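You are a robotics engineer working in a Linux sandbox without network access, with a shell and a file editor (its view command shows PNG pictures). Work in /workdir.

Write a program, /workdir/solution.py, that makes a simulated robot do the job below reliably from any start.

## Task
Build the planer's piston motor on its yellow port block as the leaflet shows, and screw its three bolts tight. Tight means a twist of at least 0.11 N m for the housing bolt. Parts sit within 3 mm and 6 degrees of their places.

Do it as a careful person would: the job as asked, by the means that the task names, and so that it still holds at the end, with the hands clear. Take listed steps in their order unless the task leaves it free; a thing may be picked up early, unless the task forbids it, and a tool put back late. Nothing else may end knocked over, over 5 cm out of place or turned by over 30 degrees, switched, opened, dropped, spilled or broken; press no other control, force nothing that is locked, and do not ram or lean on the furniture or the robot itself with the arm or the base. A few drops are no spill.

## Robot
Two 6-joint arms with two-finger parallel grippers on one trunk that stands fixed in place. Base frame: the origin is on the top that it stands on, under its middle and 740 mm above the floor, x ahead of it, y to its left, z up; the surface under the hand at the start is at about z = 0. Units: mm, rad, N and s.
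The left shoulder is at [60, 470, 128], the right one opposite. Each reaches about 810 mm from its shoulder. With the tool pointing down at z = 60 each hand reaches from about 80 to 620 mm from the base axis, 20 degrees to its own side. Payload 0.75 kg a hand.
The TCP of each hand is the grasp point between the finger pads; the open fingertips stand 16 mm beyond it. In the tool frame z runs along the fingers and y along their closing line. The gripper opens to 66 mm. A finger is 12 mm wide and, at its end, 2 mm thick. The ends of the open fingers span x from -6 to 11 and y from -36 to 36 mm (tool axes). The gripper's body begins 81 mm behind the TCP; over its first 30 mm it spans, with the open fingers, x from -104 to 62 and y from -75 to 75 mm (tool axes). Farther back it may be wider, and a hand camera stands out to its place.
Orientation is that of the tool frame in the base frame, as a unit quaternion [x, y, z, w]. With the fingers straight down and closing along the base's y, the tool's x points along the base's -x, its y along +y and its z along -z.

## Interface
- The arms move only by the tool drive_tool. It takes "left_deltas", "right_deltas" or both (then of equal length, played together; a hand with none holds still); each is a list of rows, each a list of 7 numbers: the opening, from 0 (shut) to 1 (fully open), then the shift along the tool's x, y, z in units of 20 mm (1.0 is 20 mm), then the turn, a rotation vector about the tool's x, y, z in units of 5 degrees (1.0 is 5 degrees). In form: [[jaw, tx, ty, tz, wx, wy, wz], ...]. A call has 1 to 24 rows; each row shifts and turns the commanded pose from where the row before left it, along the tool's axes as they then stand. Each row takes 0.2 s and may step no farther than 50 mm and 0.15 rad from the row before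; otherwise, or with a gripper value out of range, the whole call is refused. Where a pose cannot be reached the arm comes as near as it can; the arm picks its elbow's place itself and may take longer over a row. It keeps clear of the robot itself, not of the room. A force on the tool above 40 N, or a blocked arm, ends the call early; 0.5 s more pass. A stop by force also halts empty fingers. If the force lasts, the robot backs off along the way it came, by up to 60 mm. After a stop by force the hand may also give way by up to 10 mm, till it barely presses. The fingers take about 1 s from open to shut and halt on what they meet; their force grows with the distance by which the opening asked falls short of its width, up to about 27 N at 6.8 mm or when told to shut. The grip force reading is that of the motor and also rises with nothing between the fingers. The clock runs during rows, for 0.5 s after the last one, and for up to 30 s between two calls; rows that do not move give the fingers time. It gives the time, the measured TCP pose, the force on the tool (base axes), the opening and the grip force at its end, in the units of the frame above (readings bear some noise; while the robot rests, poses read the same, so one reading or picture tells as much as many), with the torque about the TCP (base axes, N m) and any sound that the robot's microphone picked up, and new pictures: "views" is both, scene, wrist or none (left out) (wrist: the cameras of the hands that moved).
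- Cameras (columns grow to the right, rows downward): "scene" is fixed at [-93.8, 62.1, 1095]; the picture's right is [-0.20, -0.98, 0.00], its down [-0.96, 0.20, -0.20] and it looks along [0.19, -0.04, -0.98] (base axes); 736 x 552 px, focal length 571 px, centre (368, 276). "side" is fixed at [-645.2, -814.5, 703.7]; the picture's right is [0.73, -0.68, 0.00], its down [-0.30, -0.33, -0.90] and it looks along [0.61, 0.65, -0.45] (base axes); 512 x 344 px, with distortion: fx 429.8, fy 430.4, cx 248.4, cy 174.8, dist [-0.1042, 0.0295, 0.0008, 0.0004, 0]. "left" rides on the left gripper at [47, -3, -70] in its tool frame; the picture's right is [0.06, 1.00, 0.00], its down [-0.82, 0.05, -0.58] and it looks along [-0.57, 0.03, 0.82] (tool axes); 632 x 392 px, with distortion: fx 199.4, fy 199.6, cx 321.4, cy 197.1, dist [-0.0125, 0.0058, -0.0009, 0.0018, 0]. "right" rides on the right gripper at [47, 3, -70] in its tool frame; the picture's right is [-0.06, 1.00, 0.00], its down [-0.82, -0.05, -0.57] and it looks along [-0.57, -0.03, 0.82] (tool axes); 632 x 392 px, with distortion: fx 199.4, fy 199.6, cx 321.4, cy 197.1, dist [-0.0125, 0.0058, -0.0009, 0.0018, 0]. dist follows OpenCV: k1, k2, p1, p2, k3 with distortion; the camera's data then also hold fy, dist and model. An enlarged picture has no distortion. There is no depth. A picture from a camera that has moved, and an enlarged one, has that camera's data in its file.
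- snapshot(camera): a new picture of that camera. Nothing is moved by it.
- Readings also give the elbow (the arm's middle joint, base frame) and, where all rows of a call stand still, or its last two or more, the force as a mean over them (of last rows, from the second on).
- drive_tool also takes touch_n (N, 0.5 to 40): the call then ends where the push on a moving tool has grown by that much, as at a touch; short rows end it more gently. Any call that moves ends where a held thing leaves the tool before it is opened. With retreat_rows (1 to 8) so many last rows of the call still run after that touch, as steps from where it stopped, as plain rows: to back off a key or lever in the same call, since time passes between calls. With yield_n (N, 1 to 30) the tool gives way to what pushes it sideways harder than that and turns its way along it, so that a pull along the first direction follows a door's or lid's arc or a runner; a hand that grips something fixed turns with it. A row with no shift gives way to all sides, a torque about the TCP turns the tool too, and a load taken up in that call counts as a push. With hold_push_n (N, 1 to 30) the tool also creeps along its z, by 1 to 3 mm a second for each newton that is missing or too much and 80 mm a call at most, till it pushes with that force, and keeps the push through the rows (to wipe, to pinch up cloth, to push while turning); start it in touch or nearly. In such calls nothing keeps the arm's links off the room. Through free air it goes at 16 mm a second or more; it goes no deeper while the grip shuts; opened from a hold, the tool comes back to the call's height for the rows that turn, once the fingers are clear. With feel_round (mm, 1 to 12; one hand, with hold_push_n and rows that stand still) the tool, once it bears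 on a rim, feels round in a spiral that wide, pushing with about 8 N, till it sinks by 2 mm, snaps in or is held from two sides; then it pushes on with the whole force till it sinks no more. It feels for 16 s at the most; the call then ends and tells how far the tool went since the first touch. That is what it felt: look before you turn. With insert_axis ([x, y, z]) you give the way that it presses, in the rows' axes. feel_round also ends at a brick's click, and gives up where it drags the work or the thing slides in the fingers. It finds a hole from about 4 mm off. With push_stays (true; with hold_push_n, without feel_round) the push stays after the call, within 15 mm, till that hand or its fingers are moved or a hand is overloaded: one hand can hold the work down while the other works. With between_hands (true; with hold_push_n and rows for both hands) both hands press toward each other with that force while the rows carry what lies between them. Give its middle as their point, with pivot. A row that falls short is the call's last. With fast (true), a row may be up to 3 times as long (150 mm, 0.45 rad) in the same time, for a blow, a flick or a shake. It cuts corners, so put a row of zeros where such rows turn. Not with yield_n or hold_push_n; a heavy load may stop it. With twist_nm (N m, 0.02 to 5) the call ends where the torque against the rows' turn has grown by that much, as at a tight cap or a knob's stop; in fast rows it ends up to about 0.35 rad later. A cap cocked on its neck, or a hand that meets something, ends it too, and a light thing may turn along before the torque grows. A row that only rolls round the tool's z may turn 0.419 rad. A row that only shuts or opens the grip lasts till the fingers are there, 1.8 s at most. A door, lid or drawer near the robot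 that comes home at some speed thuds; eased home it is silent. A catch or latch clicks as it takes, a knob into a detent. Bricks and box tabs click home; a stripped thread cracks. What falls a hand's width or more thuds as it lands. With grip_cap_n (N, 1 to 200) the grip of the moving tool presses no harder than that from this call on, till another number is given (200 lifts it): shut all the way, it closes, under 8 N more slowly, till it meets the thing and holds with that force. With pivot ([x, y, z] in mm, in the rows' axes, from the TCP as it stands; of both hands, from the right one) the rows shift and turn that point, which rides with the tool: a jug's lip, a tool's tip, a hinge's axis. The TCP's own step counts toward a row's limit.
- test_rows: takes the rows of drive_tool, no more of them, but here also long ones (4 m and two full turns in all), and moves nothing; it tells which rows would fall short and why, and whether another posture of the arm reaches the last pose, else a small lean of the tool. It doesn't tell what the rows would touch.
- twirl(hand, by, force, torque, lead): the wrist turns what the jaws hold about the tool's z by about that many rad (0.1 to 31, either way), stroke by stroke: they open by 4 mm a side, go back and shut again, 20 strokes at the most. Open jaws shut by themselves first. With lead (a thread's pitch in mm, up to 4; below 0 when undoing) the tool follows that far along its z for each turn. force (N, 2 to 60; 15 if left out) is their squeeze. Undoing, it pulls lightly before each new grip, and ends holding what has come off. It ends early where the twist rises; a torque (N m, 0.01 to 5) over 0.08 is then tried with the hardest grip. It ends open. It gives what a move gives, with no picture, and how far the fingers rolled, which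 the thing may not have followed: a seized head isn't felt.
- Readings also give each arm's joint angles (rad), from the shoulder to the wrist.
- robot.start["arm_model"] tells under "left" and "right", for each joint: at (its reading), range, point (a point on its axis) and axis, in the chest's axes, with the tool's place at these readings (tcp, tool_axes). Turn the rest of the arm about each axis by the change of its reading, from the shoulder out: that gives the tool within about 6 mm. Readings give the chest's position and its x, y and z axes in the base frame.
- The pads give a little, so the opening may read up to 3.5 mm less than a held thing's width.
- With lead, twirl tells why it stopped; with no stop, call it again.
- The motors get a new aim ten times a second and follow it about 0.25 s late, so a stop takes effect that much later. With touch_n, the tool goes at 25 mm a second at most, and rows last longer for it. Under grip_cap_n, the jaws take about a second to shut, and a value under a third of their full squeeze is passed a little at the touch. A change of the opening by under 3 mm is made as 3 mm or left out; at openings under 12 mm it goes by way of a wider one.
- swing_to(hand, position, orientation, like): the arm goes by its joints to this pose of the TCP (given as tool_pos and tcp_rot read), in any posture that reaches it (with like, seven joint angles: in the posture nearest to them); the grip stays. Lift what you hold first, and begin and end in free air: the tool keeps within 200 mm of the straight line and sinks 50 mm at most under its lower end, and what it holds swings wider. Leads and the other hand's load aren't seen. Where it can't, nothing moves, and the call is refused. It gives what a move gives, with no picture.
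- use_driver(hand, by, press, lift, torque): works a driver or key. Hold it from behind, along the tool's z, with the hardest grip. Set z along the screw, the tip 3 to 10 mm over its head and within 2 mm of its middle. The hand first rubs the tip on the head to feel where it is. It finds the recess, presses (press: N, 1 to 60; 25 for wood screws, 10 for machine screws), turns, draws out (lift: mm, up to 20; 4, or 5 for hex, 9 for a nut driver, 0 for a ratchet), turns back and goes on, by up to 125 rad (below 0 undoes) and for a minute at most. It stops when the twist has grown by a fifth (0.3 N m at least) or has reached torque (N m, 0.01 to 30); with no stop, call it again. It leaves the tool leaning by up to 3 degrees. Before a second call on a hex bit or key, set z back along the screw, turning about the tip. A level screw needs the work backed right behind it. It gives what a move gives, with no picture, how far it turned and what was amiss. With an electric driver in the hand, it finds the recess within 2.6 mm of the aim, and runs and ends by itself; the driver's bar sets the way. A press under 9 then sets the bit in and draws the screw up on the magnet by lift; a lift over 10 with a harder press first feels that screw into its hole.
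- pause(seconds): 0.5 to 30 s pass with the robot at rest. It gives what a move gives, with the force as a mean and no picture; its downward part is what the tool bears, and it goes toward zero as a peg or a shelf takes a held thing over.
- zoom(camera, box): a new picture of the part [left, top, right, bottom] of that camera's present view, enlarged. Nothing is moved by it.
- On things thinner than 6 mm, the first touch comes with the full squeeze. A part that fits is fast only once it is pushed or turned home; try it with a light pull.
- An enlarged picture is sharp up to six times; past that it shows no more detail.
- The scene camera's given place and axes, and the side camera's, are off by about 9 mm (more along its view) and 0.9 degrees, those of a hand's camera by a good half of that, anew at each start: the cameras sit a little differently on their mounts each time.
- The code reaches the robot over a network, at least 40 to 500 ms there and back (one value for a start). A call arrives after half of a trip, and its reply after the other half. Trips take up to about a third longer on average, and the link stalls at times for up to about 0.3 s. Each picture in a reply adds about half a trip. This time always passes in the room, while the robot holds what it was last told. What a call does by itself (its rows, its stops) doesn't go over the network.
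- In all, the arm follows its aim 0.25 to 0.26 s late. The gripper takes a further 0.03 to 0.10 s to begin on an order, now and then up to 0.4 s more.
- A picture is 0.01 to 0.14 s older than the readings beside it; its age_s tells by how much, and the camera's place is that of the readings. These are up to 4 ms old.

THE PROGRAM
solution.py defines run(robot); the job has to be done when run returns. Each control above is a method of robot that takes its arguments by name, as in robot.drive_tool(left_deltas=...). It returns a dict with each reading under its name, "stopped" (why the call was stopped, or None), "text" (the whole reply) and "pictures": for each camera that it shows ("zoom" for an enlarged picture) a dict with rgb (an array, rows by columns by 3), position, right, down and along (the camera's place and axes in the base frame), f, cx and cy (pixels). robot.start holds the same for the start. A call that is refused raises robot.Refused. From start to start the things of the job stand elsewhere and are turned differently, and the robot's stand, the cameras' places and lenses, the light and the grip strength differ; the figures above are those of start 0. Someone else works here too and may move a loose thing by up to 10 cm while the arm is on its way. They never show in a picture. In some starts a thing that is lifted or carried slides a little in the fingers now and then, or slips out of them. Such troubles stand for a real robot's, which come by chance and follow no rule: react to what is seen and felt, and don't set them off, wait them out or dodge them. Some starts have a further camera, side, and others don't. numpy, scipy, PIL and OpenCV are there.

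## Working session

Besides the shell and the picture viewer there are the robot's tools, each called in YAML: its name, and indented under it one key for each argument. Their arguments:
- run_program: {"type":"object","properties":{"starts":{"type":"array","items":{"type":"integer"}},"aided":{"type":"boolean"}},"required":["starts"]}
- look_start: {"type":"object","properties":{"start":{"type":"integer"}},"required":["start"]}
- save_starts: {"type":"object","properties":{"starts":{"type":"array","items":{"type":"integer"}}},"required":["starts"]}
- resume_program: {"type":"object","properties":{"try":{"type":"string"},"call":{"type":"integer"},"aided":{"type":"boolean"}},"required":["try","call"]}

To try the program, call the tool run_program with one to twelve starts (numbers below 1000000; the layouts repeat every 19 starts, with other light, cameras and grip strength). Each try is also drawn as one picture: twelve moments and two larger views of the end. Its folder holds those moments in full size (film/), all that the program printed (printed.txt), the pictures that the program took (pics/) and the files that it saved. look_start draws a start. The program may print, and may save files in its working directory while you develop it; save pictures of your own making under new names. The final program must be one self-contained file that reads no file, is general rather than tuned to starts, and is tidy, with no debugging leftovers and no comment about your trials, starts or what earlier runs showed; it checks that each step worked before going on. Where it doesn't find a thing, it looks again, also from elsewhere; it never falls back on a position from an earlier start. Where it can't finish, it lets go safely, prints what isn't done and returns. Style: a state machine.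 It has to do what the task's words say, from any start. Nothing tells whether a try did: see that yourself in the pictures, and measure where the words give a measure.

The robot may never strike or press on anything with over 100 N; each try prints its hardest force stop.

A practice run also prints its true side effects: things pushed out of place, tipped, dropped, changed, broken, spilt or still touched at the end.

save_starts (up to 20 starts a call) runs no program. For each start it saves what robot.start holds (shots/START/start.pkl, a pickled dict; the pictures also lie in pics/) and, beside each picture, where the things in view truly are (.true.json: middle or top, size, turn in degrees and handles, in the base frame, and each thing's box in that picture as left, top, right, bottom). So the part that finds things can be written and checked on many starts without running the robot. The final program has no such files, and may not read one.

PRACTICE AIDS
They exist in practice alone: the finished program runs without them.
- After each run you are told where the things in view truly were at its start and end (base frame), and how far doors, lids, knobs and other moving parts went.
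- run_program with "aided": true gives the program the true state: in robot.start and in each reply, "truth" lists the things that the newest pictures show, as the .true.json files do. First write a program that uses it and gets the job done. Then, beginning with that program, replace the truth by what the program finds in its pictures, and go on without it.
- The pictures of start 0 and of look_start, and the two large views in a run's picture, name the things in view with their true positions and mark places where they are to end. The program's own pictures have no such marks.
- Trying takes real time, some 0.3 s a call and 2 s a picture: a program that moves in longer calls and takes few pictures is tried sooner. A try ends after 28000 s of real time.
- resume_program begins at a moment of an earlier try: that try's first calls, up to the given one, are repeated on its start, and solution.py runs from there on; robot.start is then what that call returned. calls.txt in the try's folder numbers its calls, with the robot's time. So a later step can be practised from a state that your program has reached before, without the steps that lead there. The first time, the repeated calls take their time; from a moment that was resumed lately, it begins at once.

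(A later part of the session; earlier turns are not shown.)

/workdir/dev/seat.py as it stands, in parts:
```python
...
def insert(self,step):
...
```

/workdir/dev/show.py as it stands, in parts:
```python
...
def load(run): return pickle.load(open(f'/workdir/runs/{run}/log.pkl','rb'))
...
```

```bash
cd /workdir; cat dev/seat.py; ls runs | tail -20; for s in 6 7; do echo == $s; grep -E "ABSENT|CONFIRM|TROUBLE|FAILED|Trouble" runs/042_start$s/notes.txt | cut -c1-190 | tail -40; done
```

```text
# ---- rehearsal: releases of a bolt, a turned housing, parts let go over their seats
CAP[0]=4300
RNG=np.random.default_rng(START*11+3); MODE='mc' if START<6 else 'absent' if START<8 else 'drop'
def htruth(job):
    tr=job.robot.last.get('truth') or []; tr=tr['things'] if isinstance(tr,dict) else tr
    return next((t['yaw'] for t in tr if t['name']=='motor housing'),None)
LEFT=dict(mc=1500.0,turns=3)
def regrip(self):
    step,arm=self.step,self.arm; bolt=step.part
    heading=yaw_of(arm.tool()@pose(rotation=DOWN)); heading+=wrap(yaw_of(bolt.pose)+30*DEG-heading,BOLT.period)
    hold=Hold(bolt,93.2,13,heading,12*DEG); arm.jaw=22/OPENING
    arm.move(hold.tool(12),pace=8); self.spot(arm,bolt,12,step.marks); arm.steer(hold.tool(10),TIPS,[1,1,2.5,.015,.015,.02]); arm.move(hold.tool(1),pace=5)
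    self.pinch(arm,hold.tool(),13); return arm.tool()
def monte(self):
    step,arm=self.step,self.arm; t0=time.time()
    try:
        while time.time()-t0<LEFT['mc']:
            T0=regrip(self)
            for i in range(8):
                h=RNG.choice([2,4.4,4.4,7,10,14]); s=ring(RNG.uniform(0,2.2),1,RNG.uniform(0,6.28))[0]
                arm.move(raised(T0,h+7),pose((*s,h))@T0,pace=5,free=False); arm.relax(); y=htruth(self); w=arm.width; d=arm.tool()[:3,3]-T0[:3,3]
                try: arm.set_jaw(22)
                except Trouble: note('REL KICK',d,w,y,htruth(self)); raise
                note('REL',d,w,y,htruth(self))
                if y is not None and htruth(self) is not None and abs(y-htruth(self))>6: raise Trouble('silent kick')
                if i==7 or w<10: break
                arm.move(T0,pace=5,free=False); arm.set_jaw(0)
                if abs(arm.width-12)>1: note('REL turned',arm.width); arm.set_jaw(22); break
            self.estimate.loosen(step.part,np.diag([.1,.1,.1,0,0,.1])); arm.move(raised(T0,14),pace=6,free=False); arm.settle()
    finally: LEFT['mc']-=time.time()-t0
    return self.check
def twist_housing(self):
    step,arm=self.step,self.arm; LEFT['turns']-=1; step.troubles=0
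    T0=raised(regrip(self),14); a=RNG.choice([-1,1])*RNG.uniform(8,50)*DEG; B=self.block.pose
    arm.move(T0,pace=5,free=False); arm.move(*[B@upright(yaw=k*a)@inv(B)@T0 for k in np.linspace(0,1,6)[1:]],pace=4,free=False)
    arm.relax(); arm.set_jaw(22); note('DROPPED housing turned by %.0f'%(a/DEG),htruth(self)); raise Trouble('rehearsed turn')
Job.monte=monte; Job.twist_housing=twist_housing
_check=Job.check
def check(self):
    step=self.step; r=_check(self)
    if MODE=='mc' and len(self.steps)==2 and (LEFT['mc']>0 or LEFT['turns']):
        self.steps.insert(0,step); return self.twist_housing if LEFT['turns']>1 or LEFT['mc']<=0 else self.monte
    return r
check.__name__='check'; Job.check=check
CHOSEN=lambda n: n in(19,18,17,16,15,11,7,6,5,4,3,1)
DONE=set()
_fetch=Job.fetch
def fetch(self):
    n=len(self.steps)
    if MODE=='absent' and CHOSEN(n) and n not in DONE:
        DONE.add(n); tmp=copy.copy(self.step); tmp.part=Thing(tmp.part.shape); note('ABSENT',tmp.part.shape.name,self.caught(tmp)); self.forget(tmp.part)
    return _fetch(self)
fetch.__name__='fetch'; Job.fetch=fetch
_insert=Fitter.insert
def insert(self,step):
    n=len(self.steps); arm=self.arm
    if MODE=='drop' and CHOSEN(n) and n not in DONE:
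        DONE.add(n); g=step.gates[0]; self.travel(arm,self.over(step,g,20)); self.watch(step)
        h=RNG.uniform(1,20); s=ring(RNG.uniform(0,2),1,RNG.uniform(0,6.28))[0]
        if step.part.shape in RODS:
            arm.move(self.over(step,g,4),pace=8); self.enter(step,g,np.zeros(3))
        else: arm.move(self.over(step,g,h,(*s,0)),pace=8)
        arm.set_jaw(arm.held_width+10); note('DROPPED',step.part.shape.name,step.part.pose[:3,3]-g.position()); raise Trouble('rehearsed drop')
    _insert(self,step)
Fitter.insert=insert
_comb3=Hands.comb; NC=[0]
def comb(self,*a):
    NC[0]+=1
    if NC[0]>5: NC[0]=0; raise Lost('dev: search cut')
    return _comb3(self,*a)
Hands.comb=comb
_seek=Hands.seek
def seek(self,*a): NC[0]=0; return _seek(self,*a)
Hands.seek=seek
def dev_main(rob):
    job=Job(rob)
    if MODE=='mc': job.steps=job.steps[-4:]
    if START>1: job.tighten=job.finish
    job.run(job.survey)
039_start0
040_start0
040_start1
040_start2
040_start3
040_start4
040_start5
041_start5
042_start0
042_start1
042_start10
042_start11
042_start2
042_start3
042_start4
042_start5
042_start6
042_start7
042_start8
042_start9
== 6
[276] CONFIRM piston retainer False [0.4  0.38] [203.7    2.99 108.89] 0 -> [203.7    2.99 108.89] 0
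[276] ABSENT piston retainer False
[307] CONFIRM piston False [0.45 0.26] [225.18   2.69  84.99] 0 -> [225.18   2.69  84.99] 0
[315] CONFIRM piston False [0.28 0.32] [225.18   2.62 117.95] 0 -> [225.18   2.62 117.95] 0
[323] CONFIRM piston False [0.16 0.23] [225.18   2.6  129.31] 0 -> [225.18   2.6  129.31] 0
[323] ABSENT piston False
[472] CONFIRM piston False [0.41 0.39] [183.14  10.15  84.98] 0 -> [183.14  10.15  84.98] 0
[480] CONFIRM piston False [0.28 0.23] [183.15  10.14 117.99] 0 -> [183.15  10.14 117.99] 0
[488] CONFIRM piston False [0.26 0.14] [183.15  10.14 129.89] 0 -> [183.15  10.14 129.89] 0
[488] ABSENT piston False
[622] CONFIRM piston True [0.73 0.79] [219.45 -11.46  85.07] 0 -> [225.1    2.56  84.25] 1
[630] CONFIRM piston False [0.23 0.21] [219.42 -11.56 118.04] 0 -> [219.42 -11.56 118.04] 0
[638] CONFIRM piston False [0.27 0.14] [219.42 -11.55 130.07] 0 -> [219.42 -11.55 130.07] 0
[638] ABSENT piston False
[680] CONFIRM drive shaft False [0.23 0.4 ] [203.2    2.74 108.43] 0 -> [203.2    2.74 108.43] 0
[688] CONFIRM drive shaft False [0.23 0.27] [203.2    2.74 112.89] 0 -> [203.2    2.74 112.89] 0
[696] CONFIRM drive shaft False [0.27 0.32] [203.21   2.73 124.75] 0 -> [203.21   2.73 124.75] 0
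[704] CONFIRM drive shaft False [0.26 0.36] [203.22   2.72 155.15] 0 -> [203.22   2.72 155.15] 0
[704] ABSENT drive shaft False
[782] CONFIRM thrust plate False [0.44 0.42] [203.28   3.04 112.09] 0 -> [203.28   3.04 112.09] 0
[790] CONFIRM thrust plate False [0.3 0.2] [203.28   3.03 118.3 ] 0 -> [203.28   3.03 118.3 ] 0
[798] CONFIRM thrust plate False [0.07 0.09] [203.29   3.03 163.8 ] 0 -> [203.29   3.03 163.8 ] 0
[798] ABSENT thrust plate False
[846] CONFIRM motor housing False [0.23 0.16] [203.53   3.24  93.38] 0 -> [203.53   3.24  93.38] 0
[854] CONFIRM motor housing False [0.23 0.14] [203.53   3.24  97.37] 0 -> [203.53   3.24  97.37] 0
[862] CONFIRM motor housing False [0.23 0.11] [203.54   3.24 138.87] 0 -> [203.54   3.24 138.87] 0
[870] CONFIRM motor housing False [0.16 0.08] [203.54   3.24 163.37] 0 -> [203.54   3.24 163.37] 0
[870] ABSENT motor housing False
[871] TROUBLE fetch motor housing 4 Trouble('a pose is out of reach')
[871] TROUBLE recover motor housing 4 Trouble('a pose is out of reach')
[871] TROUBLE recover motor housing 4 Trouble('a pose is out of reach')
[871] TROUBLE recover motor housing 4 Trouble('a pose is out of reach')
[871] TROUBLE recover motor housing 4 Trouble('a pose is out of reach')
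[871] TROUBLE recover motor housing 4 Trouble('a pose is out of reach')
[871] TROUBLE recover motor housing 4 Trouble('a pose is out of reach')
[871] TROUBLE recover motor housing 4 Trouble('a pose is out of reach')
[871] TROUBLE recover motor housing 4 Trouble('a pose is out of reach')
[871] TROUBLE recover motor housing 4 Trouble('a pose is out of reach')
[871] TROUBLE recover motor housing 4 Trouble('a pose is out of reach')
[871] TROUBLE finish motor housing 4 Trouble('a pose is out of reach')
== 7
[175] CONFIRM ball guide False [0.17 0.17] [219.65  -0.6  108.27] 0 -> [219.65  -0.6  108.27] 0
[175] ABSENT ball guide False
[219] CONFIRM piston retainer False [0.44 0.44] [219.69  -0.47 103.29] 0 -> [219.69  -0.47 103.29] 0
[227] CONFIRM piston retainer False [0.4  0.41] [219.69  -0.48 108.57] 0 -> [219.69  -0.48 108.57] 0
[227] ABSENT piston retainer False
[267] CONFIRM piston False [0.46 0.28] [241.21  -0.39  84.76] 0 -> [241.21  -0.39  84.76] 0
[275] CONFIRM piston False [0.3  0.22] [241.21  -0.4  117.75] 0 -> [241.21  -0.4  117.75] 0
[283] CONFIRM piston False [0.15 0.18] [241.21  -0.41 129.17] 0 -> [241.21  -0.41 129.17] 0
[283] ABSENT piston False
[419] CONFIRM piston False [0.45 0.4 ] [199.26   6.67  84.79] 0 -> [199.26   6.67  84.79] 0
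[427] CONFIRM piston False [0.27 0.24] [199.27   6.66 117.81] 0 -> [199.27   6.66 117.81] 0
[435] CONFIRM piston False [0.19 0.15] [199.29   6.66 129.71] 0 -> [199.29   6.66 129.71] 0
[435] ABSENT piston False
[559] CONFIRM piston False [0.44 0.42] [235.87 -14.48  85.07] 0 -> [235.87 -14.48  85.07] 0
[567] CONFIRM piston False [0.23 0.25] [235.87 -14.5  118.04] 0 -> [235.87 -14.5  118.04] 0
[575] CONFIRM piston False [0.25 0.18] [235.88 -14.49 129.89] 0 -> [235.88 -14.49 129.89] 0
[575] ABSENT piston False
[618] CONFIRM drive shaft False [0.4  0.09 0.12] [219.33  -0.58 108.16] 0 -> [221.57 -10.3  107.76] 14
[626] CONFIRM drive shaft False [0.38 0.39] [219.29  -0.57 112.6 ] 0 -> [219.29  -0.57 112.6 ] 0
[639] CONFIRM drive shaft False [0.33 0.47 0.04] [219.3   -0.57 124.46] 0 -> [206.78  -4.62 122.54] 13
[652] CONFIRM drive shaft False [0.31 0.44 0.04] [219.29  -0.56 154.87] 0 -> [204.52  -4.45 152.46] 16
[652] ABSENT drive shaft False
[727] CONFIRM thrust plate False [0.51 0.55] [219.3   -0.64 111.88] 0 -> [219.3   -0.64 111.88] 0
[735] CONFIRM thrust plate False [0.36 0.12] [219.33  -0.62 118.09] 0 -> [219.33  -0.62 118.09] 0
[743] CONFIRM thrust plate False [0.06 0.11] [219.32  -0.62 163.58] 0 -> [219.32  -0.62 163.58] 0
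[743] ABSENT thrust plate False
[794] CONFIRM motor housing False [0.25 0.13] [219.74  -0.81  93.09] 0 -> [219.74  -0.81  93.09] 0
[802] CONFIRM motor housing False [0.25 0.2 ] [219.75  -0.8   97.08] 0 -> [219.75  -0.8   97.08] 0
[810] CONFIRM motor housing False [0.21 0.11] [219.75  -0.8  138.57] 0 -> [219.75  -0.8  138.57] 0
[815] TROUBLE find motor housing 4 Trouble('a pose is out of reach')
[816] TROUBLE find motor housing 4 Trouble('a pose is out of reach')
[817] TROUBLE find motor housing 4 Trouble('a pose is out of reach')
[818] TROUBLE find motor housing 4 Trouble('a pose is out of reach')
[819] TROUBLE find motor housing 4 Trouble('a pose is out of reach')
[820] TROUBLE find motor housing 4 Trouble('a pose is out of reach')
[821] TROUBLE find motor housing 4 Trouble('a pose is out of reach')
[822] TROUBLE find motor housing 4 Trouble('a pose is out of reach')
[834] CONFIRM motor housing True [0.61 0.61] [316.82 314.49  49.01] 0 -> [317.13 314.11  48.32] 1
[847] TROUBLE fit motor housing 4 Trouble('a pose is out of reach')
[848] TROUBLE fit motor housing 4 Trouble('a pose is out of reach')
```

```bash
cd /workdir; for s in 0 4; do echo == $s; grep -nE "CONFIRM|TROUBLE|FAILED|TURNED|Trouble|STATE" runs/042_start$s/notes.txt | cut -c1-190 | tail -24; done
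```

```text
== 0
97:[11] STATE measure motor housing 4 t=9
154:[53] STATE fetch motor housing 4 t=129
172:[69] STATE fit motor housing 4 t=158
252:[102] STATE check motor housing 4 t=225
256:[103] STATE fetch housing bolt 3 t=225
277:[123] STATE fit housing bolt 3 t=263
313:[144] STATE check housing bolt 3 t=307
331:[157] STATE recover housing bolt 3 t=329
333:[158] STATE find housing bolt 3 t=331
351:[174] CONFIRM housing bolt True [0.58 0.53] [258.53  10.3   92.28] 0 -> [259.19   9.68  94.09] 2
352:[174] STATE fetch housing bolt 3 t=366
366:[186] STATE fit housing bolt 3 t=385
413:[206] STATE check housing bolt 3 t=425
428:[215] STATE recover housing bolt 3 t=441
430:[216] STATE find housing bolt 3 t=443
449:[235] CONFIRM housing bolt False [0.16 0.15] [220.75  45.82  92.34] 0 -> [220.75  45.82  92.34] 0
460:[243] CONFIRM housing bolt False [0.16 0.12] [220.78  45.78 173.41] 0 -> [220.78  45.78 173.41] 0
477:[259] CONFIRM housing bolt False [0.42 0.23 0.18] [260.07  -0.69  92.43] 1 -> [251.01 -20.54  91.64] 13
489:[271] CONFIRM housing bolt False [0.25 0.16] [258.95   9.26  94.  ] 2 -> [258.95   9.26  94.  ] 2
561:[304] CONFIRM housing bolt False [0.09 0.6  0.07] [173.94  17.64  49.76] 6 -> [179.96  18.57  48.29] 11
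577:[317] CONFIRM housing bolt False [0.12 0.54 0.11] [174.25  19.96  59.53] 5 -> [182.56  20.51  57.96] 11
608:[328] TROUBLE find housing bolt 3 Lost('dev: search cut')
609:[328] STATE give_up housing bolt 3 t=754
610:[328] STATE finish housing bolt 3 t=754
== 4
1:[0] STATE survey motor housing 4 t=0
96:[11] STATE measure motor housing 4 t=8
153:[53] STATE fetch motor housing 4 t=124
171:[68] STATE fit motor housing 4 t=150
263:[108] STATE check motor housing 4 t=227
267:[109] STATE fetch housing bolt 3 t=227
284:[125] STATE fit housing bolt 3 t=256
318:[142] STATE check housing bolt 3 t=293
333:[152] STATE recover housing bolt 3 t=310
335:[153] STATE find housing bolt 3 t=312
353:[168] CONFIRM housing bolt False [0.2  0.18] [221.45  40.48  92.09] 0 -> [221.45  40.48  92.09] 0
364:[176] CONFIRM housing bolt False [0.11 0.14] [221.45  40.43 173.96] 0 -> [221.45  40.43 173.96] 0
381:[192] CONFIRM housing bolt False [0.35 0.27 0.2 ] [262.64  -4.23  91.69] 1 -> [256.3  -28.11  92.11] 12
392:[200] CONFIRM housing bolt False [0.13 0.06] [ 256.68 -218.83   53.4 ] 1 -> [ 256.68 -218.83   53.4 ] 1
479:[227] TROUBLE find housing bolt 3 Lost('dev: search cut')
480:[227] STATE give_up housing bolt 3 t=516
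481:[227] STATE finish housing bolt 3 t=516
```

```bash
cd /workdir; cat src/20_vision.py
```

```text
# --------------------------------------------------------------------------------------- vision

class View:
    """A picture without distortion. `mask` marks the pixels to ignore, such as those of the fingers."""

    def __init__(self, picture):
        self.rgb = picture["rgb"]
        self.f = picture["f"]
        self.centre = np.array([picture["cx"], picture["cy"]]) - 0.5
        axes = np.array([picture["right"], picture["down"], picture["along"]], float).T
        self.given = pose(picture["position"], Rotation.from_matrix(axes).as_matrix())
        self.image = cv2.GaussianBlur(32 * np.sqrt(self.rgb.astype(np.float32) + 16), (0, 0), 0.8)
        self.lightness = 2 * np.log(np.median(self.image[::8, ::8, 1]))
        self.mask = np.zeros(self.rgb.shape[:2], np.uint8)

    def project(self, points):
        """Pixels of points given in the camera's frame."""
        return self.f * points[..., :2] / np.maximum(points[..., 2:], 1.0) + self.centre

    def shows(self, pixels, border=3):
        height, width = self.mask.shape
        u, v = np.round(pixels).astype(int).T
        inside = (u >= border) & (u < width - border) & (v >= border) & (v < height - border)
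        inside[inside] = self.mask[v[inside], u[inside]] == 0
        return inside

    def sample(self, image, pixels):
        u, v = (np.ascontiguousarray(pixels[..., i], np.float32) for i in (0, 1))
        return cv2.remap(image, u, v, cv2.INTER_LINEAR, borderMode=cv2.BORDER_REPLICATE)

    def tints(self, pixels):
        """How much warmer than wood the colour is, and how much lighter than most of the picture."""
        red, green, blue = np.moveaxis(2 * np.log(self.sample(self.image, pixels)), -1, 0)
        return np.dstack([np.clip(red - blue - 0.35, -0.3, 0.55), np.clip(green - self.lightness, -0.8, 0.1)])

    def normals(self, points, tangents):
        """Pixels of edge points, and the edges' normals in the picture."""
        pixels = self.project(points)
        step = self.project(points + 0.01 * tangents) - pixels
        step /= np.linalg.norm(step, axis=1, keepdims=True) + 1e-12
        return pixels, np.c_[step[:, 1], -step[:, 0]]

    def crossings(self, pixels, normals, reach):
        """Offsets and strengths (0 to 1) of the picture's edges that cross the given normals."""
        offsets = np.arange(-reach - 2, reach + 3, dtype=float)
        along = np.c_[-normals[:, 1], normals[:, 0]]
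        line = pixels[:, None] + offsets[:, None] * normals[:, None]
        left, middle, right = (self.sample(self.image, line + k * along[:, None]) for k in (-1.2, 0, 1.2))
        smooth = (left + middle + right) / 3
        slope = np.linalg.norm(smooth[:, 2:] - smooth[:, :-2], axis=2) / 2
        askew = np.linalg.norm(right - left, axis=2)[:, 2:-2] / 2.4
        before, here, after = slope[:, :-2], slope[:, 1:-1], slope[:, 2:]
        peak = (here > before) & (here >= after)
        shift = np.where(peak, 0.5 * (before - after) / np.minimum(before - 2 * here + after, -1e-6), 0)
        clear = np.maximum(here - 1.5 * askew, 0)
        return offsets[2:-2] + shift, np.where(peak, clear ** 2 / (clear ** 2 + 12.0 ** 2), 0)


def visible_edges(view, shape, T, others=()):
    """The shape's edge points that the view shows, with their directions, in the camera's frame.

    T is its pose in that frame. `others` lists what may hide it, as (shape, pose less T's position).
    """
    points, tangents = shape.contours(inv(T)[:3, 3])
    points, tangents = apply(T, points), tangents @ T[:3, :3].T
    keep = np.flatnonzero((points[:, 2] > 10) & view.shows(view.project(points)))
    screens = [(screen, pose(T[:3, 3]) @ place, -1.0) for screen, place in others]
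    for screen, place, slack in screens + [(shape, T, 0.12)]:
        back = inv(place)
        keep = keep[~screen.hides(apply(back, points[keep]), back[:3, 3], slack)]
    return points[keep], tangents[keep]


class Fit:
    """A pose in the camera's frame, and what the picture tells of it.

    `support` (0 to 1) is how well the picture bears it out at `count` edge points; `merit` is that
    less a toll for straying from where it was expected.
    """

    def __init__(self, T, count=0, support=0.0, merit=0.0, information=np.zeros((6, 6))):
        self.T, self.count, self.support, self.merit, self.information = T, count, support, merit, information


def pixel_jacobian(view, points, normals, origin):
    """How edge points move along their normals under a twist about `origin`."""
    scale = view.f / points[:, 2:]
    pull = scale * np.c_[normals, -(normals * points[:, :2]).sum(axis=1) / points[:, 2]]
    return np.c_[pull, np.cross(points - origin, pull)]


def fit_edges(view, shape, T, prior, doubt, others, blur):
    """Refines a pose T whose edges may be off by `blur` pixels. `doubt` is the prior's covariance."""
    stiffness = np.linalg.inv(doubt)
    for stage, sigma in enumerate([s for s in (8, 5, 3, 2, 1.4) if s <= blur] + [1.0, 0.8]):
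        if stage % 2 == 0:
            points, tangents = visible_edges(view, shape, T, others)
            if len(points) < 12:
                return Fit(prior)
            local, local_tangents = apply(inv(T), points), tangents @ T[:3, :3]
        anchors, normals = view.normals(apply(T, local), local_tangents @ T[:3, :3].T)
        offsets, strengths = view.crossings(anchors, normals, int(2.5 * sigma + 2))
        for _ in range(6):
            points = apply(T, local)
            gaps = offsets - ((view.project(points) - anchors) * normals).sum(axis=1)[:, None]
            votes = strengths * np.exp(-0.5 * (gaps / sigma) ** 2)
            total = votes.sum(axis=1)
            pulls = (votes * gaps).sum(axis=1) / (total + 1e-9)
            weights = total / (total + 0.25) / (6 * sigma ** 2)
            J = pixel_jacobian(view, points, normals, T[:3, 3])
            information = J.T @ (J * weights[:, None])
            T = moved(T, np.linalg.solve(information + stiffness,
                                         J.T @ (weights * pulls) + stiffness @ twist_between(T, prior)))
    support, stray = votes.max(axis=1).mean(), twist_between(prior, T)
    return Fit(T, len(points), support, support - 0.004 * stray @ stiffness @ stray, information)


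def shift_search(view, points, tangents, reach):
    """The turn about the camera, by up to `reach` pixels, that lays edge points best on the picture's edges."""
    pixels, normals = view.normals(points, tangents)
    scale = min(1.0, 24 / reach)
    reach = int(np.ceil(reach * scale))
    field = edge_field(cv2.resize(view.image, None, fx=scale, fy=scale, interpolation=cv2.INTER_AREA))
    field = cv2.copyMakeBorder(field, *[reach + 1] * 4, cv2.BORDER_CONSTANT, value=0)
    u, v = np.round((pixels + 0.5) * scale - 0.5).astype(int).T + 1
    template = np.zeros((np.ptp(v) + 1, np.ptp(u) + 1, 2), np.float32)
    np.add.at(template, (v - v.min(), u - u.min()), doubled(normals))
    window = field[v.min():v.max() + 2 * reach + 1, u.min():u.max() + 2 * reach + 1]
    shift = (np.array(cv2.minMaxLoc(cv2.matchTemplate(window, template, cv2.TM_CCORR))[3]) - reach) / scale
    middle = pixels.mean(axis=0) - view.centre
    a, b = (np.r_[p, view.f] / np.linalg.norm(np.r_[p, view.f]) for p in (middle, middle + shift))
    return rot(np.cross(a, b))


def locate(view, shape, prior, doubt, others=()):
    """Fits a shape that is expected at `prior`, searching as widely as the covariance `doubt` asks."""
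    points, tangents = visible_edges(view, shape, prior, others)
    if len(points) < 12:
        return Fit(prior)
    J = pixel_jacobian(view, points, view.normals(points, tangents)[1], prior[:3, 3])
    blur = np.sqrt(((J @ doubt) * J).sum(axis=1).max())
    axis = prior[:3, 2]
    swing = min(2 * np.sqrt(axis @ doubt[3:, 3:] @ axis), shape.period / 2)
    count = int(swing * shape.radius / 3 + 0.5)
    seeds = [prior @ upright(yaw=yaw) for yaw in np.arange(-count, count + 1) * swing / (count + 0.5)]
    lean = np.sqrt(np.linalg.eigvalsh(prior[:3, :2].T @ doubt[3:, 3:] @ prior[:3, :2])[0])
    if lean * shape.height > 8:
        seeds += [prior @ pose(rotation=rot([x, y, 0])) for x, y in np.r_[ring(0.7 * lean, 6), ring(1.4 * lean, 10)]]
    fits = []
    for T in seeds:
        fits.append(fit_edges(view, shape, T, prior, doubt, others, min(blur + 1, 3)))
        points, tangents = visible_edges(view, shape, T, others)
        if blur > 3 and len(points) >= 12:
            turn = shift_search(view, points, tangents, 2.5 * blur)
            T = pose(turn @ T[:3, 3], (turn if blur > 25 else np.eye(3)) @ T[:3, :3])
            fits.append(fit_edges(view, shape, T, prior, doubt, others, 2 + blur / 4))
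    return max(fits, key=lambda fit: fit.merit)


def tint_pattern(shape, eye):
    """Points on a rod and beside it, as seen from the eye, with weights for their tints."""
    side, points, weights = np.cross(UP, eye) / np.hypot(*eye[:2]), [], []
    for z0, z1, on, beside, tint in TINTS[shape][1]:
        for offsets, sign in (([on, 0.6 * on], 1), ([beside, beside + 2], -1)):
            patch = [UP * z + side * y for z in np.arange(z0, z1, 2) for y in np.r_[offsets, np.negative(offsets)]]
            points += patch
            weights += [np.multiply(tint, sign / len(patch))] * len(patch)
    return np.array(points), np.array(weights)


def tint_merit(view, shape, T):
    """What the colours say for (above 0) or against a rod that is seen from the side at T."""
    points, weights = tint_pattern(shape, inv(T)[:3, 3])
    pixels = view.project(apply(T, points))
    return (weights * view.tints(pixels[None])[0])[view.shows(pixels)].sum() - TINTS[shape][0]


def doubled(directions):
    """Directions as vectors at twice their angle, so that opposite ones are alike."""
    x, y = directions[..., 0], directions[..., 1]
    return np.stack([x * x - y * y, 2 * x * y], axis=-1)


def edge_field(image, soften=1.0):
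    """Each pixel's edge direction as a doubled vector, of length near 1 on a clear edge."""
    slopes = np.stack([cv2.Sobel(image, cv2.CV_32F, 1, 0), cv2.Sobel(image, cv2.CV_32F, 0, 1)], axis=-1) / 8
    field = doubled(slopes).sum(axis=2) / ((slopes ** 2).sum(axis=(2, 3)) + 14.0 ** 2)[..., None]
    return cv2.GaussianBlur(field.astype(np.float32), (0, 0), soften)


def attitudes(shape, floors, tilts, step):
    """Poses of a shape that rests on a floor with its middle over the origin, `step` mm apart at its ends."""
    poses = []
    for tilt in tilts:
        lever = max(shape.height * np.sin(tilt), shape.radius) / 2 if tilt else shape.radius
        for yaw in np.arange(0, (2 * np.pi if tilt else shape.period) + 1e-6, step / lever):
            T = pose(rotation=rot(UP * yaw) @ rot([0, tilt, 0])) @ pose(-shape.middle)
            poses += [raised(T, floor - shape.bottom(T)) for floor in floors]
    return poses


def flattened(shape, T, eye):
    """What a shape should look like from the eye, cast onto the nearest of a few levels.

    Gives points there, each with the weights for its edge's doubled direction and for its tints.
    """
    local = apply(inv(T), eye)
    points, tangents = shape.contours(local)
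    shown = ~shape.hides(points, local, 0.12)
    points, tangents = apply(T, points[shown]), tangents[shown] @ T[:3, :3].T
    tangents = tangents - (eye - points) / (eye - points)[:, 2:] * tangents[:, 2:]
    lengths = np.linalg.norm(tangents, axis=1, keepdims=True) + 1e-9
    weights = np.c_[-doubled(tangents / lengths) * np.minimum(lengths, 1), np.zeros((len(points), 2))]
    weights /= np.sqrt(np.minimum(lengths, 1).sum())
    if shape in RODS:
        patch, tints = tint_pattern(shape, local)
        points, weights = np.r_[points, apply(T, patch)], np.r_[weights, np.c_[0 * tints, 12 * tints]]
    rays = (eye - points) / (eye - points)[:, 2:]
    return np.round(points + rays * (np.round(points[:, 2:] / 6) * 6 - points[:, 2:]), 3), weights


def plan_search(view, camera, shape, floors, tilts, area, count):
    """The `count` places in an area (x0, y0, x1, y1) where a shape matches the picture best, as (score, pose)."""
    cell = np.clip(max(shape.radius, shape.height / 2) / 28, 1.0, 2.5)
    eye = camera[:3, 3] - np.array([area[0] + area[2], area[1] + area[3], 0]) / 2
    margin = int((max(shape.radius, shape.height / 2 * any(tilts)) + 16) / cell)
    xs, ys = (area[i] + cell * np.arange(-margin, int((area[i + 2] - area[i]) / cell) + margin + 1) for i in (0, 1))
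    grid = np.stack(np.meshgrid(xs, ys), axis=-1)
    image = cv2.GaussianBlur(view.image, (0, 0), max(0.3, 0.4 * cell * view.f / np.linalg.norm(eye)))

    @functools.lru_cache(None)
    def field(z):
        pixels = view.project(apply(inv(camera), np.dstack([grid, np.full(grid.shape[:2], z)])))
        shown = view.shows(pixels.reshape(-1, 2)).reshape(*grid.shape[:2], 1)
        return np.dstack([edge_field(view.sample(image, pixels)), view.tints(pixels)]) * shown

    poses = attitudes(shape, floors, tilts, 2 * cell)
    height, width = len(ys) - 2 * margin, len(xs) - 2 * margin
    best, owner = np.full((height, width), -1.0), 0
    for index, T in enumerate(poses):
        points, weights = flattened(shape, T, eye)
        cells, score = np.clip(np.round(points[:, :2] / cell).astype(int) + margin, 0, 2 * margin), 0
        for z in np.unique(points[:, 2]):
            u, v = cells[points[:, 2] == z].T
            template = np.zeros((np.ptp(v) + 1, np.ptp(u) + 1, 4), np.float32)
            np.add.at(template, (v - v.min(), u - u.min()), weights[points[:, 2] == z])
            window = field(z)[v.min():v.max() + height, u.min():u.max() + width]
            score = score + cv2.matchTemplate(window, template, cv2.TM_CCORR)
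        best, owner = np.maximum(best, score), np.where(score > best, index, owner)
    places = []
    for _ in range(count):
        v, u = np.unravel_index(best.argmax(), best.shape)
        places.append((best[v, u], pose((xs[u + margin], ys[v + margin], 0)) @ poses[owner[v, u]]))
        cv2.circle(best, (int(u), int(v)), int(15 / cell), -1.0, -1)
    return places
```

```bash
cd /workdir; sed -n 428,462p runs/042_start0/notes.txt | cut -c1-170; echo; grep -nE "CONFIRM|TROUBLE|FAILED|DROPPED|STATE|STOPPED|PLACED" runs/042_start1/notes.txt | cut -c1-190 | head -40
```

```text
[215] STATE recover housing bolt 3 t=441
[216]   mv l n 1 dq [  0   9 -56   1  46   9] mm [-0.2  0.7  1.3] tcp [250.1 -29.4 183.2] contact
[216] STATE find housing bolt 3 t=443
[219]   mv l n 26 dq [-1133  -875  1056  -200  -128  1357] mm [ 1.1  1.8 -0.4] tcp [351.3 471.7 239.6] 
[222]   mv r n 22 dq [1259  625 -788   -1  155    5] mm [-0.7  0.3 -1.8] tcp [203.1 -28.3 238.2] 
[223]    fit port block       f 196 sup 0.68 mer 0.68 d [-2.38  0.14 -1.33] [-0.03  0.38  0.23] chi 0.6 cpu 0.45
[223]    fit piston tray      f 196 sup 0.00 mer 0.00 d [0. 0. 0.] [0. 0. 0.] chi 0.0 cpu 0.00
[223]    fit bolt stand       f 196 sup 0.83 mer 0.82 d [ 0.26  1.42 -0.6 ] [0.04 0.09 0.09] chi 1.8 cpu 0.02
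[224]    fit port block       f 542 sup 0.71 mer 0.71 d [ 0.   -0.    0.44] [ 0.05 -0.04 -0.07] chi 0.5 cpu 0.05
[224]    fit motor housing    f 542 sup 0.58 mer 0.54 d [-0.36 -0.51  1.01] [ 0.61  0.4  80.9 ] chi 3.3 cpu 4.27
[227]   mv r n 23 dq [-1260  -624   827     8  -203    -7] mm [ 0.9 -0.5 -0.2] tcp [ 351.  -470.6  239.8] 
[229]   mv l n 20 dq [1237  450 -359   -1  -97  330] mm [-2.  -1.3  0.7] tcp [200.3  68.1 191.6] 
[230]    fit port block       f 196 sup 0.64 mer 0.64 d [-0.16  1.   -1.36] [0.08 0.01 0.  ] chi 0.5 cpu 0.50
[230]    fit piston tray      f 196 sup 0.88 mer 0.88 d [-0.49  0.34  1.25] [-0.1   0.11 -0.06] chi 0.8 cpu 0.03
[230]    fit bolt stand       f 196 sup 0.57 mer 0.57 d [-0.47  0.29  0.41] [-0.06  0.02 -0.06] chi 0.7 cpu 0.05
[231]    fit housing bolt     f 690 sup 0.25 mer 0.16 d [-2.4  -7.55  7.69] [21.11 -4.85 11.86] chi 4.7 cpu 1.11
[233]   mv l n 14 dq [  -83    29   -20     2   -16 -1282] mm [-1.1 -1.  -1.2] tcp [235.   70.6 189.7] 
[234]    fit port block       f 196 sup 0.61 mer 0.61 d [-1.16 -0.48  0.51] [-0.08  0.11  0.01] chi 0.9 cpu 0.12
[234]    fit piston tray      f 196 sup 0.68 mer 0.68 d [0.31 0.06 0.53] [-0.07  0.05  0.04] chi 0.5 cpu 0.09
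[234]    fit bolt stand       f 196 sup 0.68 mer 0.68 d [-0.04  0.03 -0.04] [-0.    0.01 -0.02] chi 0.2 cpu 0.03
[235]    fit housing bolt     f 684 sup 0.15 mer 0.15 d [-0.13 -1.31  0.24] [-0.05 -5.92 11.9 ] chi 1.2 cpu 1.05
[235] CONFIRM housing bolt False [0.16 0.15] [220.75  45.82  92.34] 0 -> [220.75  45.82  92.34] 0
[237]   mv l n 14 dq [  73  -14 -242    2  251 1271] mm [ 0.9 -0.6 -0.6] tcp [203.3  68.9 271.3] 
[238]    fit port block       f 196 sup 0.65 mer 0.64 d [ 1.63  1.59 -0.36] [ 0.18 -0.11  0.07] chi 1.0 cpu 0.09
[238]    fit piston tray      f 196 sup 0.89 mer 0.89 d [-0.24  0.25  0.22] [-0.    0.   -0.04] chi 0.4 cpu 0.04
[238]    fit bolt stand       f 196 sup 0.56 mer 0.56 d [0.08 0.55 0.57] [-0.03 -0.04  0.03] chi 0.5 cpu 0.06
[239]    fit housing bolt     f 690 sup 0.18 mer 0.16 d [ 4.08  4.15 -3.98] [-3.55 -7.09 -8.29] chi 2.4 cpu 1.09
[241]   mv l n 14 dq [  -74    42   -35    -5     0 -1271] mm [0.9 1.5 0.5] tcp [237.   73.1 272.3] 
[242]    fit port block       f 196 sup 0.60 mer 0.60 d [-1.36 -1.67  0.55] [-0.21  0.08 -0.1 ] chi 1.1 cpu 0.08
[242]    fit piston tray      f 196 sup 0.71 mer 0.71 d [0.27 0.59 1.12] [-0.12  0.06  0.  ] chi 0.9 cpu 0.09
[242]    fit bolt stand       f 196 sup 0.84 mer 0.84 d [-0.1   0.36 -0.12] [-0.01  0.03 -0.03] chi 0.6 cpu 0.03
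[243]    fit housing bolt     f 690 sup 0.14 mer 0.12 d [0.32 3.84 4.91] [ 3.86  8.06 -1.53] chi 2.2 cpu 1.12
[243] CONFIRM housing bolt False [0.16 0.12] [220.78  45.78 173.41] 0 -> [220.78  45.78 173.41] 0
[245]   mv l n 20 dq [-1153  -527   785     7  -261   956] mm [ 2.3 -1.   1.2] tcp [352.4 469.  241.3] 
[248]   mv r n 22 dq [1152  669 -688   -2   15 -319] mm [-1.6 -0.8 -0.8] tcp [255.4 -31.3 190.1] 

1:[0] STATE survey motor housing 4 t=0
89:[11] STATE measure motor housing 4 t=7
146:[53] STATE fetch motor housing 4 t=118
162:[66] STATE fit motor housing 4 t=139
236:[97] STATE check motor housing 4 t=197
239:[98] PLACED motor housing [-0.45  0.31  0.45] [ 0.14  0.52 -0.63]
240:[98] STATE fetch housing bolt 3 t=197
256:[113] STATE fit housing bolt 3 t=222
292:[133] STATE check housing bolt 3 t=261
296:[134] TROUBLE check housing bolt 3 Trouble('the housing bolt is not where it should be')
297:[134] PLACED housing bolt [ 0.01  0.03 -0.  ] [ 0.    0.   -0.15]
298:[134] STATE recover housing bolt 3 t=261
300:[135] STATE find housing bolt 3 t=264
307:[139] TROUBLE find housing bolt 3 Trouble('the motor housing is not where it should be')
308:[139] STATE recover housing bolt 3 t=267
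310:[140] STATE find housing bolt 3 t=274
317:[144] TROUBLE find housing bolt 3 Trouble('the motor housing is not where it should be')
318:[144] STATE recover housing bolt 3 t=278
320:[145] STATE find housing bolt 3 t=285
327:[149] TROUBLE find housing bolt 3 Trouble('the motor housing is not where it should be')
328:[149] STATE recover housing bolt 3 t=288
330:[150] STATE find housing bolt 3 t=295
337:[154] TROUBLE find housing bolt 3 Trouble('the motor housing is not where it should be')
338:[154] STATE recover housing bolt 3 t=298
340:[155] STATE find housing bolt 3 t=306
347:[159] TROUBLE find housing bolt 3 Trouble('the motor housing is not where it should be')
348:[159] STATE recover housing bolt 3 t=308
350:[160] STATE find housing bolt 3 t=316
357:[164] TROUBLE find housing bolt 3 Trouble('the motor housing is not where it should be')
358:[164] STATE recover housing bolt 3 t=319
360:[165] STATE find housing bolt 3 t=326
367:[169] TROUBLE find housing bolt 3 Trouble('the motor housing is not where it should be')
368:[169] STATE recover housing bolt 3 t=329
370:[170] STATE find housing bolt 3 t=337
377:[174] TROUBLE find housing bolt 3 Trouble('the motor housing is not where it should be')
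378:[174] STATE recover housing bolt 3 t=340
380:[175] STATE find housing bolt 3 t=347
387:[179] TROUBLE find housing bolt 3 Trouble('the motor housing is not where it should be')
388:[179] STATE recover housing bolt 3 t=350
390:[180] STATE find housing bolt 3 t=357
```

```bash
cd /workdir; sed -n 256,306p runs/042_start1/notes.txt | cut -c1-190; ls runs/042_start1/ runs/042_start1/pics | head -80; grep -E "^ *1(29|30|31|32|33|34)[ :.]" runs/042_start1/calls.txt | cut -c1-300
```

```text
[113] STATE fit housing bolt 3 t=222
[114]   mv r n 18 dq [  145   670 -1221   178   555  -938] mm [ 0.6 -0.2 -0.5] tcp [255.3  -5.1 258.2] 
[115]    fit housing bolt     f 386 sup 0.55 mer 0.54 d [ 0.   -3.15  1.62] [-1.19 -0.04  0.12] chi 1.7 cpu 0.07
[115]    fit housing bolt     f 386 sup 0.56 mer 0.56 d [ 0.   -3.36  2.15] [-1.1  -0.05  0.25] chi 0.7 cpu 0.06
[115] SLID housing bolt [ 2.79 -0.01 -2.18] [ 0.02  1.19 -0.14]
[115]    fit port block       f 386 sup 0.76 mer 0.74 d [-1.32 -0.06  2.86] [-0.11 -0.35 -0.23] chi 2.0 cpu 0.35
[115]    fit motor housing    f 386 sup 0.56 mer 0.49 d [ 0.6  -1.63  0.44] [-0.24 -1.01  0.05] chi 4.0 cpu 0.64
[116]   mv r n 2 dq [  13  -47  125   -8 -103   10] mm [ 1.  -0.8 -1.8] tcp [255.2  -5.1 238.6] 
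[116]  h insert z123 [ 1.09 -1.02  2.14] F [-0.1, 1.0, -0.2]
[117]   mv r n 1 dq [ 0  0  0  5 -2  0] mm [0.7 1.2 1. ] tcp [255.3  -3.3 239.7] 
[118]   mv r n 1 dq [0 0 0 1 7 0] mm [0.  0.4 0.2] tcp [254.5  -4.1 239.6] 
[119]   mv r n 1 dq [ 0  0  0 -1  2  0] mm [0.  0.4 0.4] tcp [254.6  -4.2 239.9] 
[120]   mv r n 1 dq [ 0  0  0 -1  2  0] mm [0.  0.4 0.1] tcp [254.6  -4.3 239.9] 
[121]   mv r n 1 dq [ 0  0  0 -1  2  0] mm [0.1 0.3 0.1] tcp [254.7  -4.3 239.9] 
[122]    fit housing bolt     f 384 sup 0.59 mer 0.59 d [-0.02 -0.05  0.18] [0.04 0.03 0.01] chi 0.2 cpu 0.07
[122]    fit housing bolt     f 384 sup 0.59 mer 0.59 d [-0.02 -0.08  0.27] [0.06 0.03 0.02] chi 0.1 cpu 0.05
[122]    fit port block       f 384 sup 0.84 mer 0.84 d [-0.07 -0.    0.02] [-0.08 -0.03 -0.07] chi 0.6 cpu 0.06
[122]    fit motor housing    f 384 sup 0.55 mer 0.53 d [ 0.68 -0.72  0.4 ] [-0.11 -0.35 -0.06] chi 2.5 cpu 0.54
[123]   mv r n 1 dq [ 0  0  0 -1  3  0] mm [ 0.  -0.2  0.3] tcp [254.8  -4.9 239.8] 
[124]   mv r n 4 dq [  4  -5  42  -5 -37  -1] mm [ 1.1 -0.1  0.3] tcp [255.2  -4.4 229.8] contact
[124]  h enter z123 [ 0.89  0.01 -6.21] F [1.8, 4.6, 2.0]
[125]   mv r n 3 dq [  3  -7  51  -3 -43   3] mm [ 0.5 -1.  -0.7] tcp [254.7  -5.2 217.4] contact
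[125]  h sink z123 [  0.43  -1.32 -18.67] F [1.4, 1.7, 0.1]
[126]   mv r n 3 dq [  1  -4  43   1 -43  -3] mm [-0.2 -0.6 -0.5] tcp [254.   -4.9 205.8] contact
[126]  h sink z123 [ -0.55  -1.12 -30.19] F [-0.4, -1.4, -1.6]
[127]   mv r n 3 dq [  0  -3  43   0 -45  -6] mm [ 0.3 -1.1 -0.7] tcp [254.5  -5.3 193.8] contact
[127]  h sink z123 [  0.48  -1.38 -42.21] F [1.4, 2.6, -0.2]
[128]   mv r n 3 dq [  1   2  34   3 -38   0] mm [-0.  -1.2  0.6] tcp [254.1  -5.4 183.4] contact
[128]  h sink z123 [ -0.18  -1.58 -52.67] F [-0.2, -1.3, -1.8]
[129]   mv r n 3 dq [  1   3  37   1 -44  -3] mm [-0.2 -0.8 -0.3] tcp [254.   -5.  170.8] contact
[129]  h sink z123 [ -0.84  -1.14 -65.23] F [2.2, 4.9, 2.3]
[129]  h sink z42 [-0.57 -2.16 15.81] F [2.2, 4.9, 2.3]
[130]   mv r n 3 dq [  3   6  32  -3 -44   0] mm [ 1.3 -1.2 -0.5] tcp [255.1  -4.4 158. ] contact
[130]  h sink z42 [ 1.05 -1.66  3.01] F [2.1, 3.4, 1.4]
[132]      truth motor housing [[221.0, -8.0, 95.0], -99.0, 3]
[133]   mv r n 5 dq [   0   -6 -108   -2  113    9] mm [0.4 0.4 1.2] tcp [254.8  -4.4 193.5] contact
[133] STATE check housing bolt 3 t=261
[134]    fit port block       f 643 sup 0.63 mer 0.63 d [-0.23 -0.51 -0.22] [-0.02  0.07 -0.04] chi 0.6 cpu 0.11
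[134]    fit motor housing    f 643 sup 0.03 mer 0.03 d [-0.04  0.09 -0.39] [-0.02 -0.04 -0.06] chi 0.5 cpu 0.10
[134]    fit housing bolt     f 643 sup 0.07 mer 0.07 d [-0.07  0.01 -0.19] [ 0.01 -0.38 -5.48] chi 0.4 cpu 0.17
[134] TROUBLE check housing bolt 3 Trouble('the housing bolt is not where it should be')
[134] PLACED housing bolt [ 0.01  0.03 -0.  ] [ 0.    0.   -0.15]
[134] STATE recover housing bolt 3 t=261
[135]   mv r n 1 dq [  0   1 -18   0  17   1] mm [ 0.2 -1.8 -0.4] tcp [255.   -5.8 198.4] contact
[135] STATE find housing bolt 3 t=264
[137]   mv r n 6 dq [ 125   -7 -114  -79  299  429] mm [ 0.3 -0.5 -0.1] tcp [198.4 -30.8 239.9] 
[138]    fit port block       f 196 sup 0.62 mer 0.62 d [-0.64 -0.51 -0.06] [-0.04  0.09  0.09] chi 0.2 cpu 0.46
[138]    fit piston tray      f 196 sup 0.00 mer 0.00 d [0. 0. 0.] [0. 0. 0.] chi 0.0 cpu 0.00
[138]    fit bolt stand       f 196 sup 0.85 mer 0.83 d [ 0.7   2.12 -0.85] [0.05 0.06 0.12] chi 2.2 cpu 0.02
[139]    fit port block       f 555 sup 0.65 mer 0.65 d [ 0.06 -0.06  0.43] [ 0.09  0.18 -0.09] chi 0.8 cpu 0.06
[139]    fit motor housing    f 555 sup 0.12 mer 0.07 d [ 0.76  0.32 -1.5 ] [  0.25   0.92 -22.01] chi 3.4 cpu 4.50
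runs/042_start1/:
calls.txt
film
film.png
log.pkl
notes.txt
pics
printed.txt
solution.py
state_0053_measure4.pkl
state_0066_fetch4.pkl
state_0098_check3.pkl
state_0113_fetch3.pkl
state_0134_trouble3.pkl
state_0139_trouble3.pkl
state_0144_trouble3.pkl
state_0149_trouble3.pkl
state_0154_trouble3.pkl
state_0159_trouble3.pkl
state_0164_trouble3.pkl
state_0169_trouble3.pkl
state_0174_trouble3.pkl
state_0179_trouble3.pkl
state_0184_trouble3.pkl

runs/042_start1/pics:
000_left.json
000_left.png
000_right.json
000_right.png
000_scene.json
000_scene.png
000_side.json
000_side.png
006_zoom.json
006_zoom.png
007_zoom.json
007_zoom.png
008_zoom.json
008_zoom.png
009_zoom.json
009_zoom.png
010_zoom.json
010_zoom.png
011_zoom.json
011_zoom.png
012_zoom.json
012_zoom.png
020_zoom.json
020_zoom.png
021_zoom.json
021_zoom.png
025_zoom.json
025_zoom.png
029_zoom.json
029_zoom.png
033_zoom.json
033_zoom.png
037_zoom.json
037_zoom.png
041_zoom.json
041_zoom.png
045_zoom.json
045_zoom.png
049_zoom.json
049_zoom.png
050_zoom.json
050_zoom.png
058_zoom.json
058_zoom.png
059_zoom.json
059_zoom.png
063_zoom.json
063_zoom.png
066_zoom.json
066_zoom.png
071_zoom.json
071_zoom.png
074_zoom.json
074_zoom.png
129 254.5 s drive_tool
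130 256.6 s drive_tool
131 257.5 s drive_tool
132 258.6 s drive_tool
133 261.1 s drive_tool
134 261.3 s zoom
```

```bash
cd /workdir; python3 - <<'E'
import pickle,sys
sys.path.insert(0,'dev')
L,F=pickle.load(open('runs/042_start1/log.pkl','rb'))
for c,n,t,k,r in L:
    if 128<=c<=133:
        print(c,n,{a:(len(b) if isinstance(b,list) else b) for a,b in k.items()}, r.get('time'),r.get('right_tool_pos'),r.get('right_force'),r.get('right_ft_torque'),r.get('right_grip_width'),r.get('right_grasp_force'),r.get('stopped'))
        tr=r.get('truth'); 
        if tr:
            tr=tr['things'] if isinstance(tr,dict) else tr
            print('    ',[(t['name'],t.get('centre'),t.get('yaw'),t.get('tilt')) for t in tr if 'hous' in t['name']])
E
cat runs/042_start1/printed.txt | tail -30 | cut -c1-300
```

```text
128 drive_tool {'right_deltas': 7} 252.4 [253.0, 4.6, 182.0] [-0.2, -1.3, -1.8] [0.1, -0.06, -0.03] 11.9 29.3 None
     [('motor housing', [219.0, 0.0, 93.0], -91.0, 0)]
129 drive_tool {'right_deltas': 7} 254.5 [252.8, 5.0, 169.4] [2.2, 4.9, 2.3] [-0.1, 0.0, 0.02] 11.9 28.8 None
     [('motor housing', [219.0, 0.0, 93.0], -91.0, 0)]
130 drive_tool {'right_deltas': 7} 256.6 [253.9, 5.7, 156.6] [2.1, 3.4, 1.4] [-0.18, 0.07, 0.01] 11.9 29.1 None
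     [('motor housing', [219.0, 0.0, 93.0], -91.0, 0)]
131 drive_tool {'right_deltas': 1} 257.5 [253.4, 5.2, 155.9] [0.0, 0.0, -0.2] [0.06, -0.05, -0.01] 11.9 28.9 None
     [('motor housing', [219.0, 0.0, 93.0], -91.0, 0)]
132 drive_tool {'right_deltas': 1} 258.6 [253.2, 5.3, 155.9] [0.6, 2.7, 0.5] [-0.1, 0.08, 0.03] 21.8 0.1 None
     [('motor housing', [221.0, -8.0, 95.0], -99.0, 3)]
133 drive_tool {'right_deltas': 9} 261.1 [253.7, 5.6, 192.1] [2.0, 5.3, 2.2] [-0.08, 0.07, 0.03] 21.8 0.1 None
     [('motor housing', [221.0, -8.0, 95.0], -99.0, 3)]
Trouble: the housing bolt is not where it should be
Trouble: the motor housing is not where it should be
Trouble: the motor housing is not where it should be
Trouble: the motor housing is not where it should be
Trouble: the motor housing is not where it should be
Trouble: the motor housing is not where it should be
Trouble: the motor housing is not where it should be
Trouble: the motor housing is not where it should be
Trouble: the motor housing is not where it should be
Trouble: the motor housing is not where it should be
Trouble: the motor housing is not where it should be
Not fitted: housing bolt, housing bolt, housing bolt
Bolts not tight: 3
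calls 187 wall 797 cpu 139
```

View /workdir/runs/042_start1/pics/134_zoom.png

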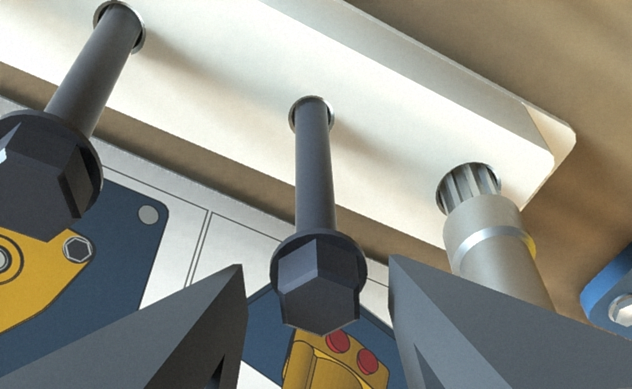

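View /workdir/runs/042_start1/pics/139_zoom.png

```text
The path /workdir/runs/042_start1/pics/139_zoom.png does not exist. Please provide a valid path.
```

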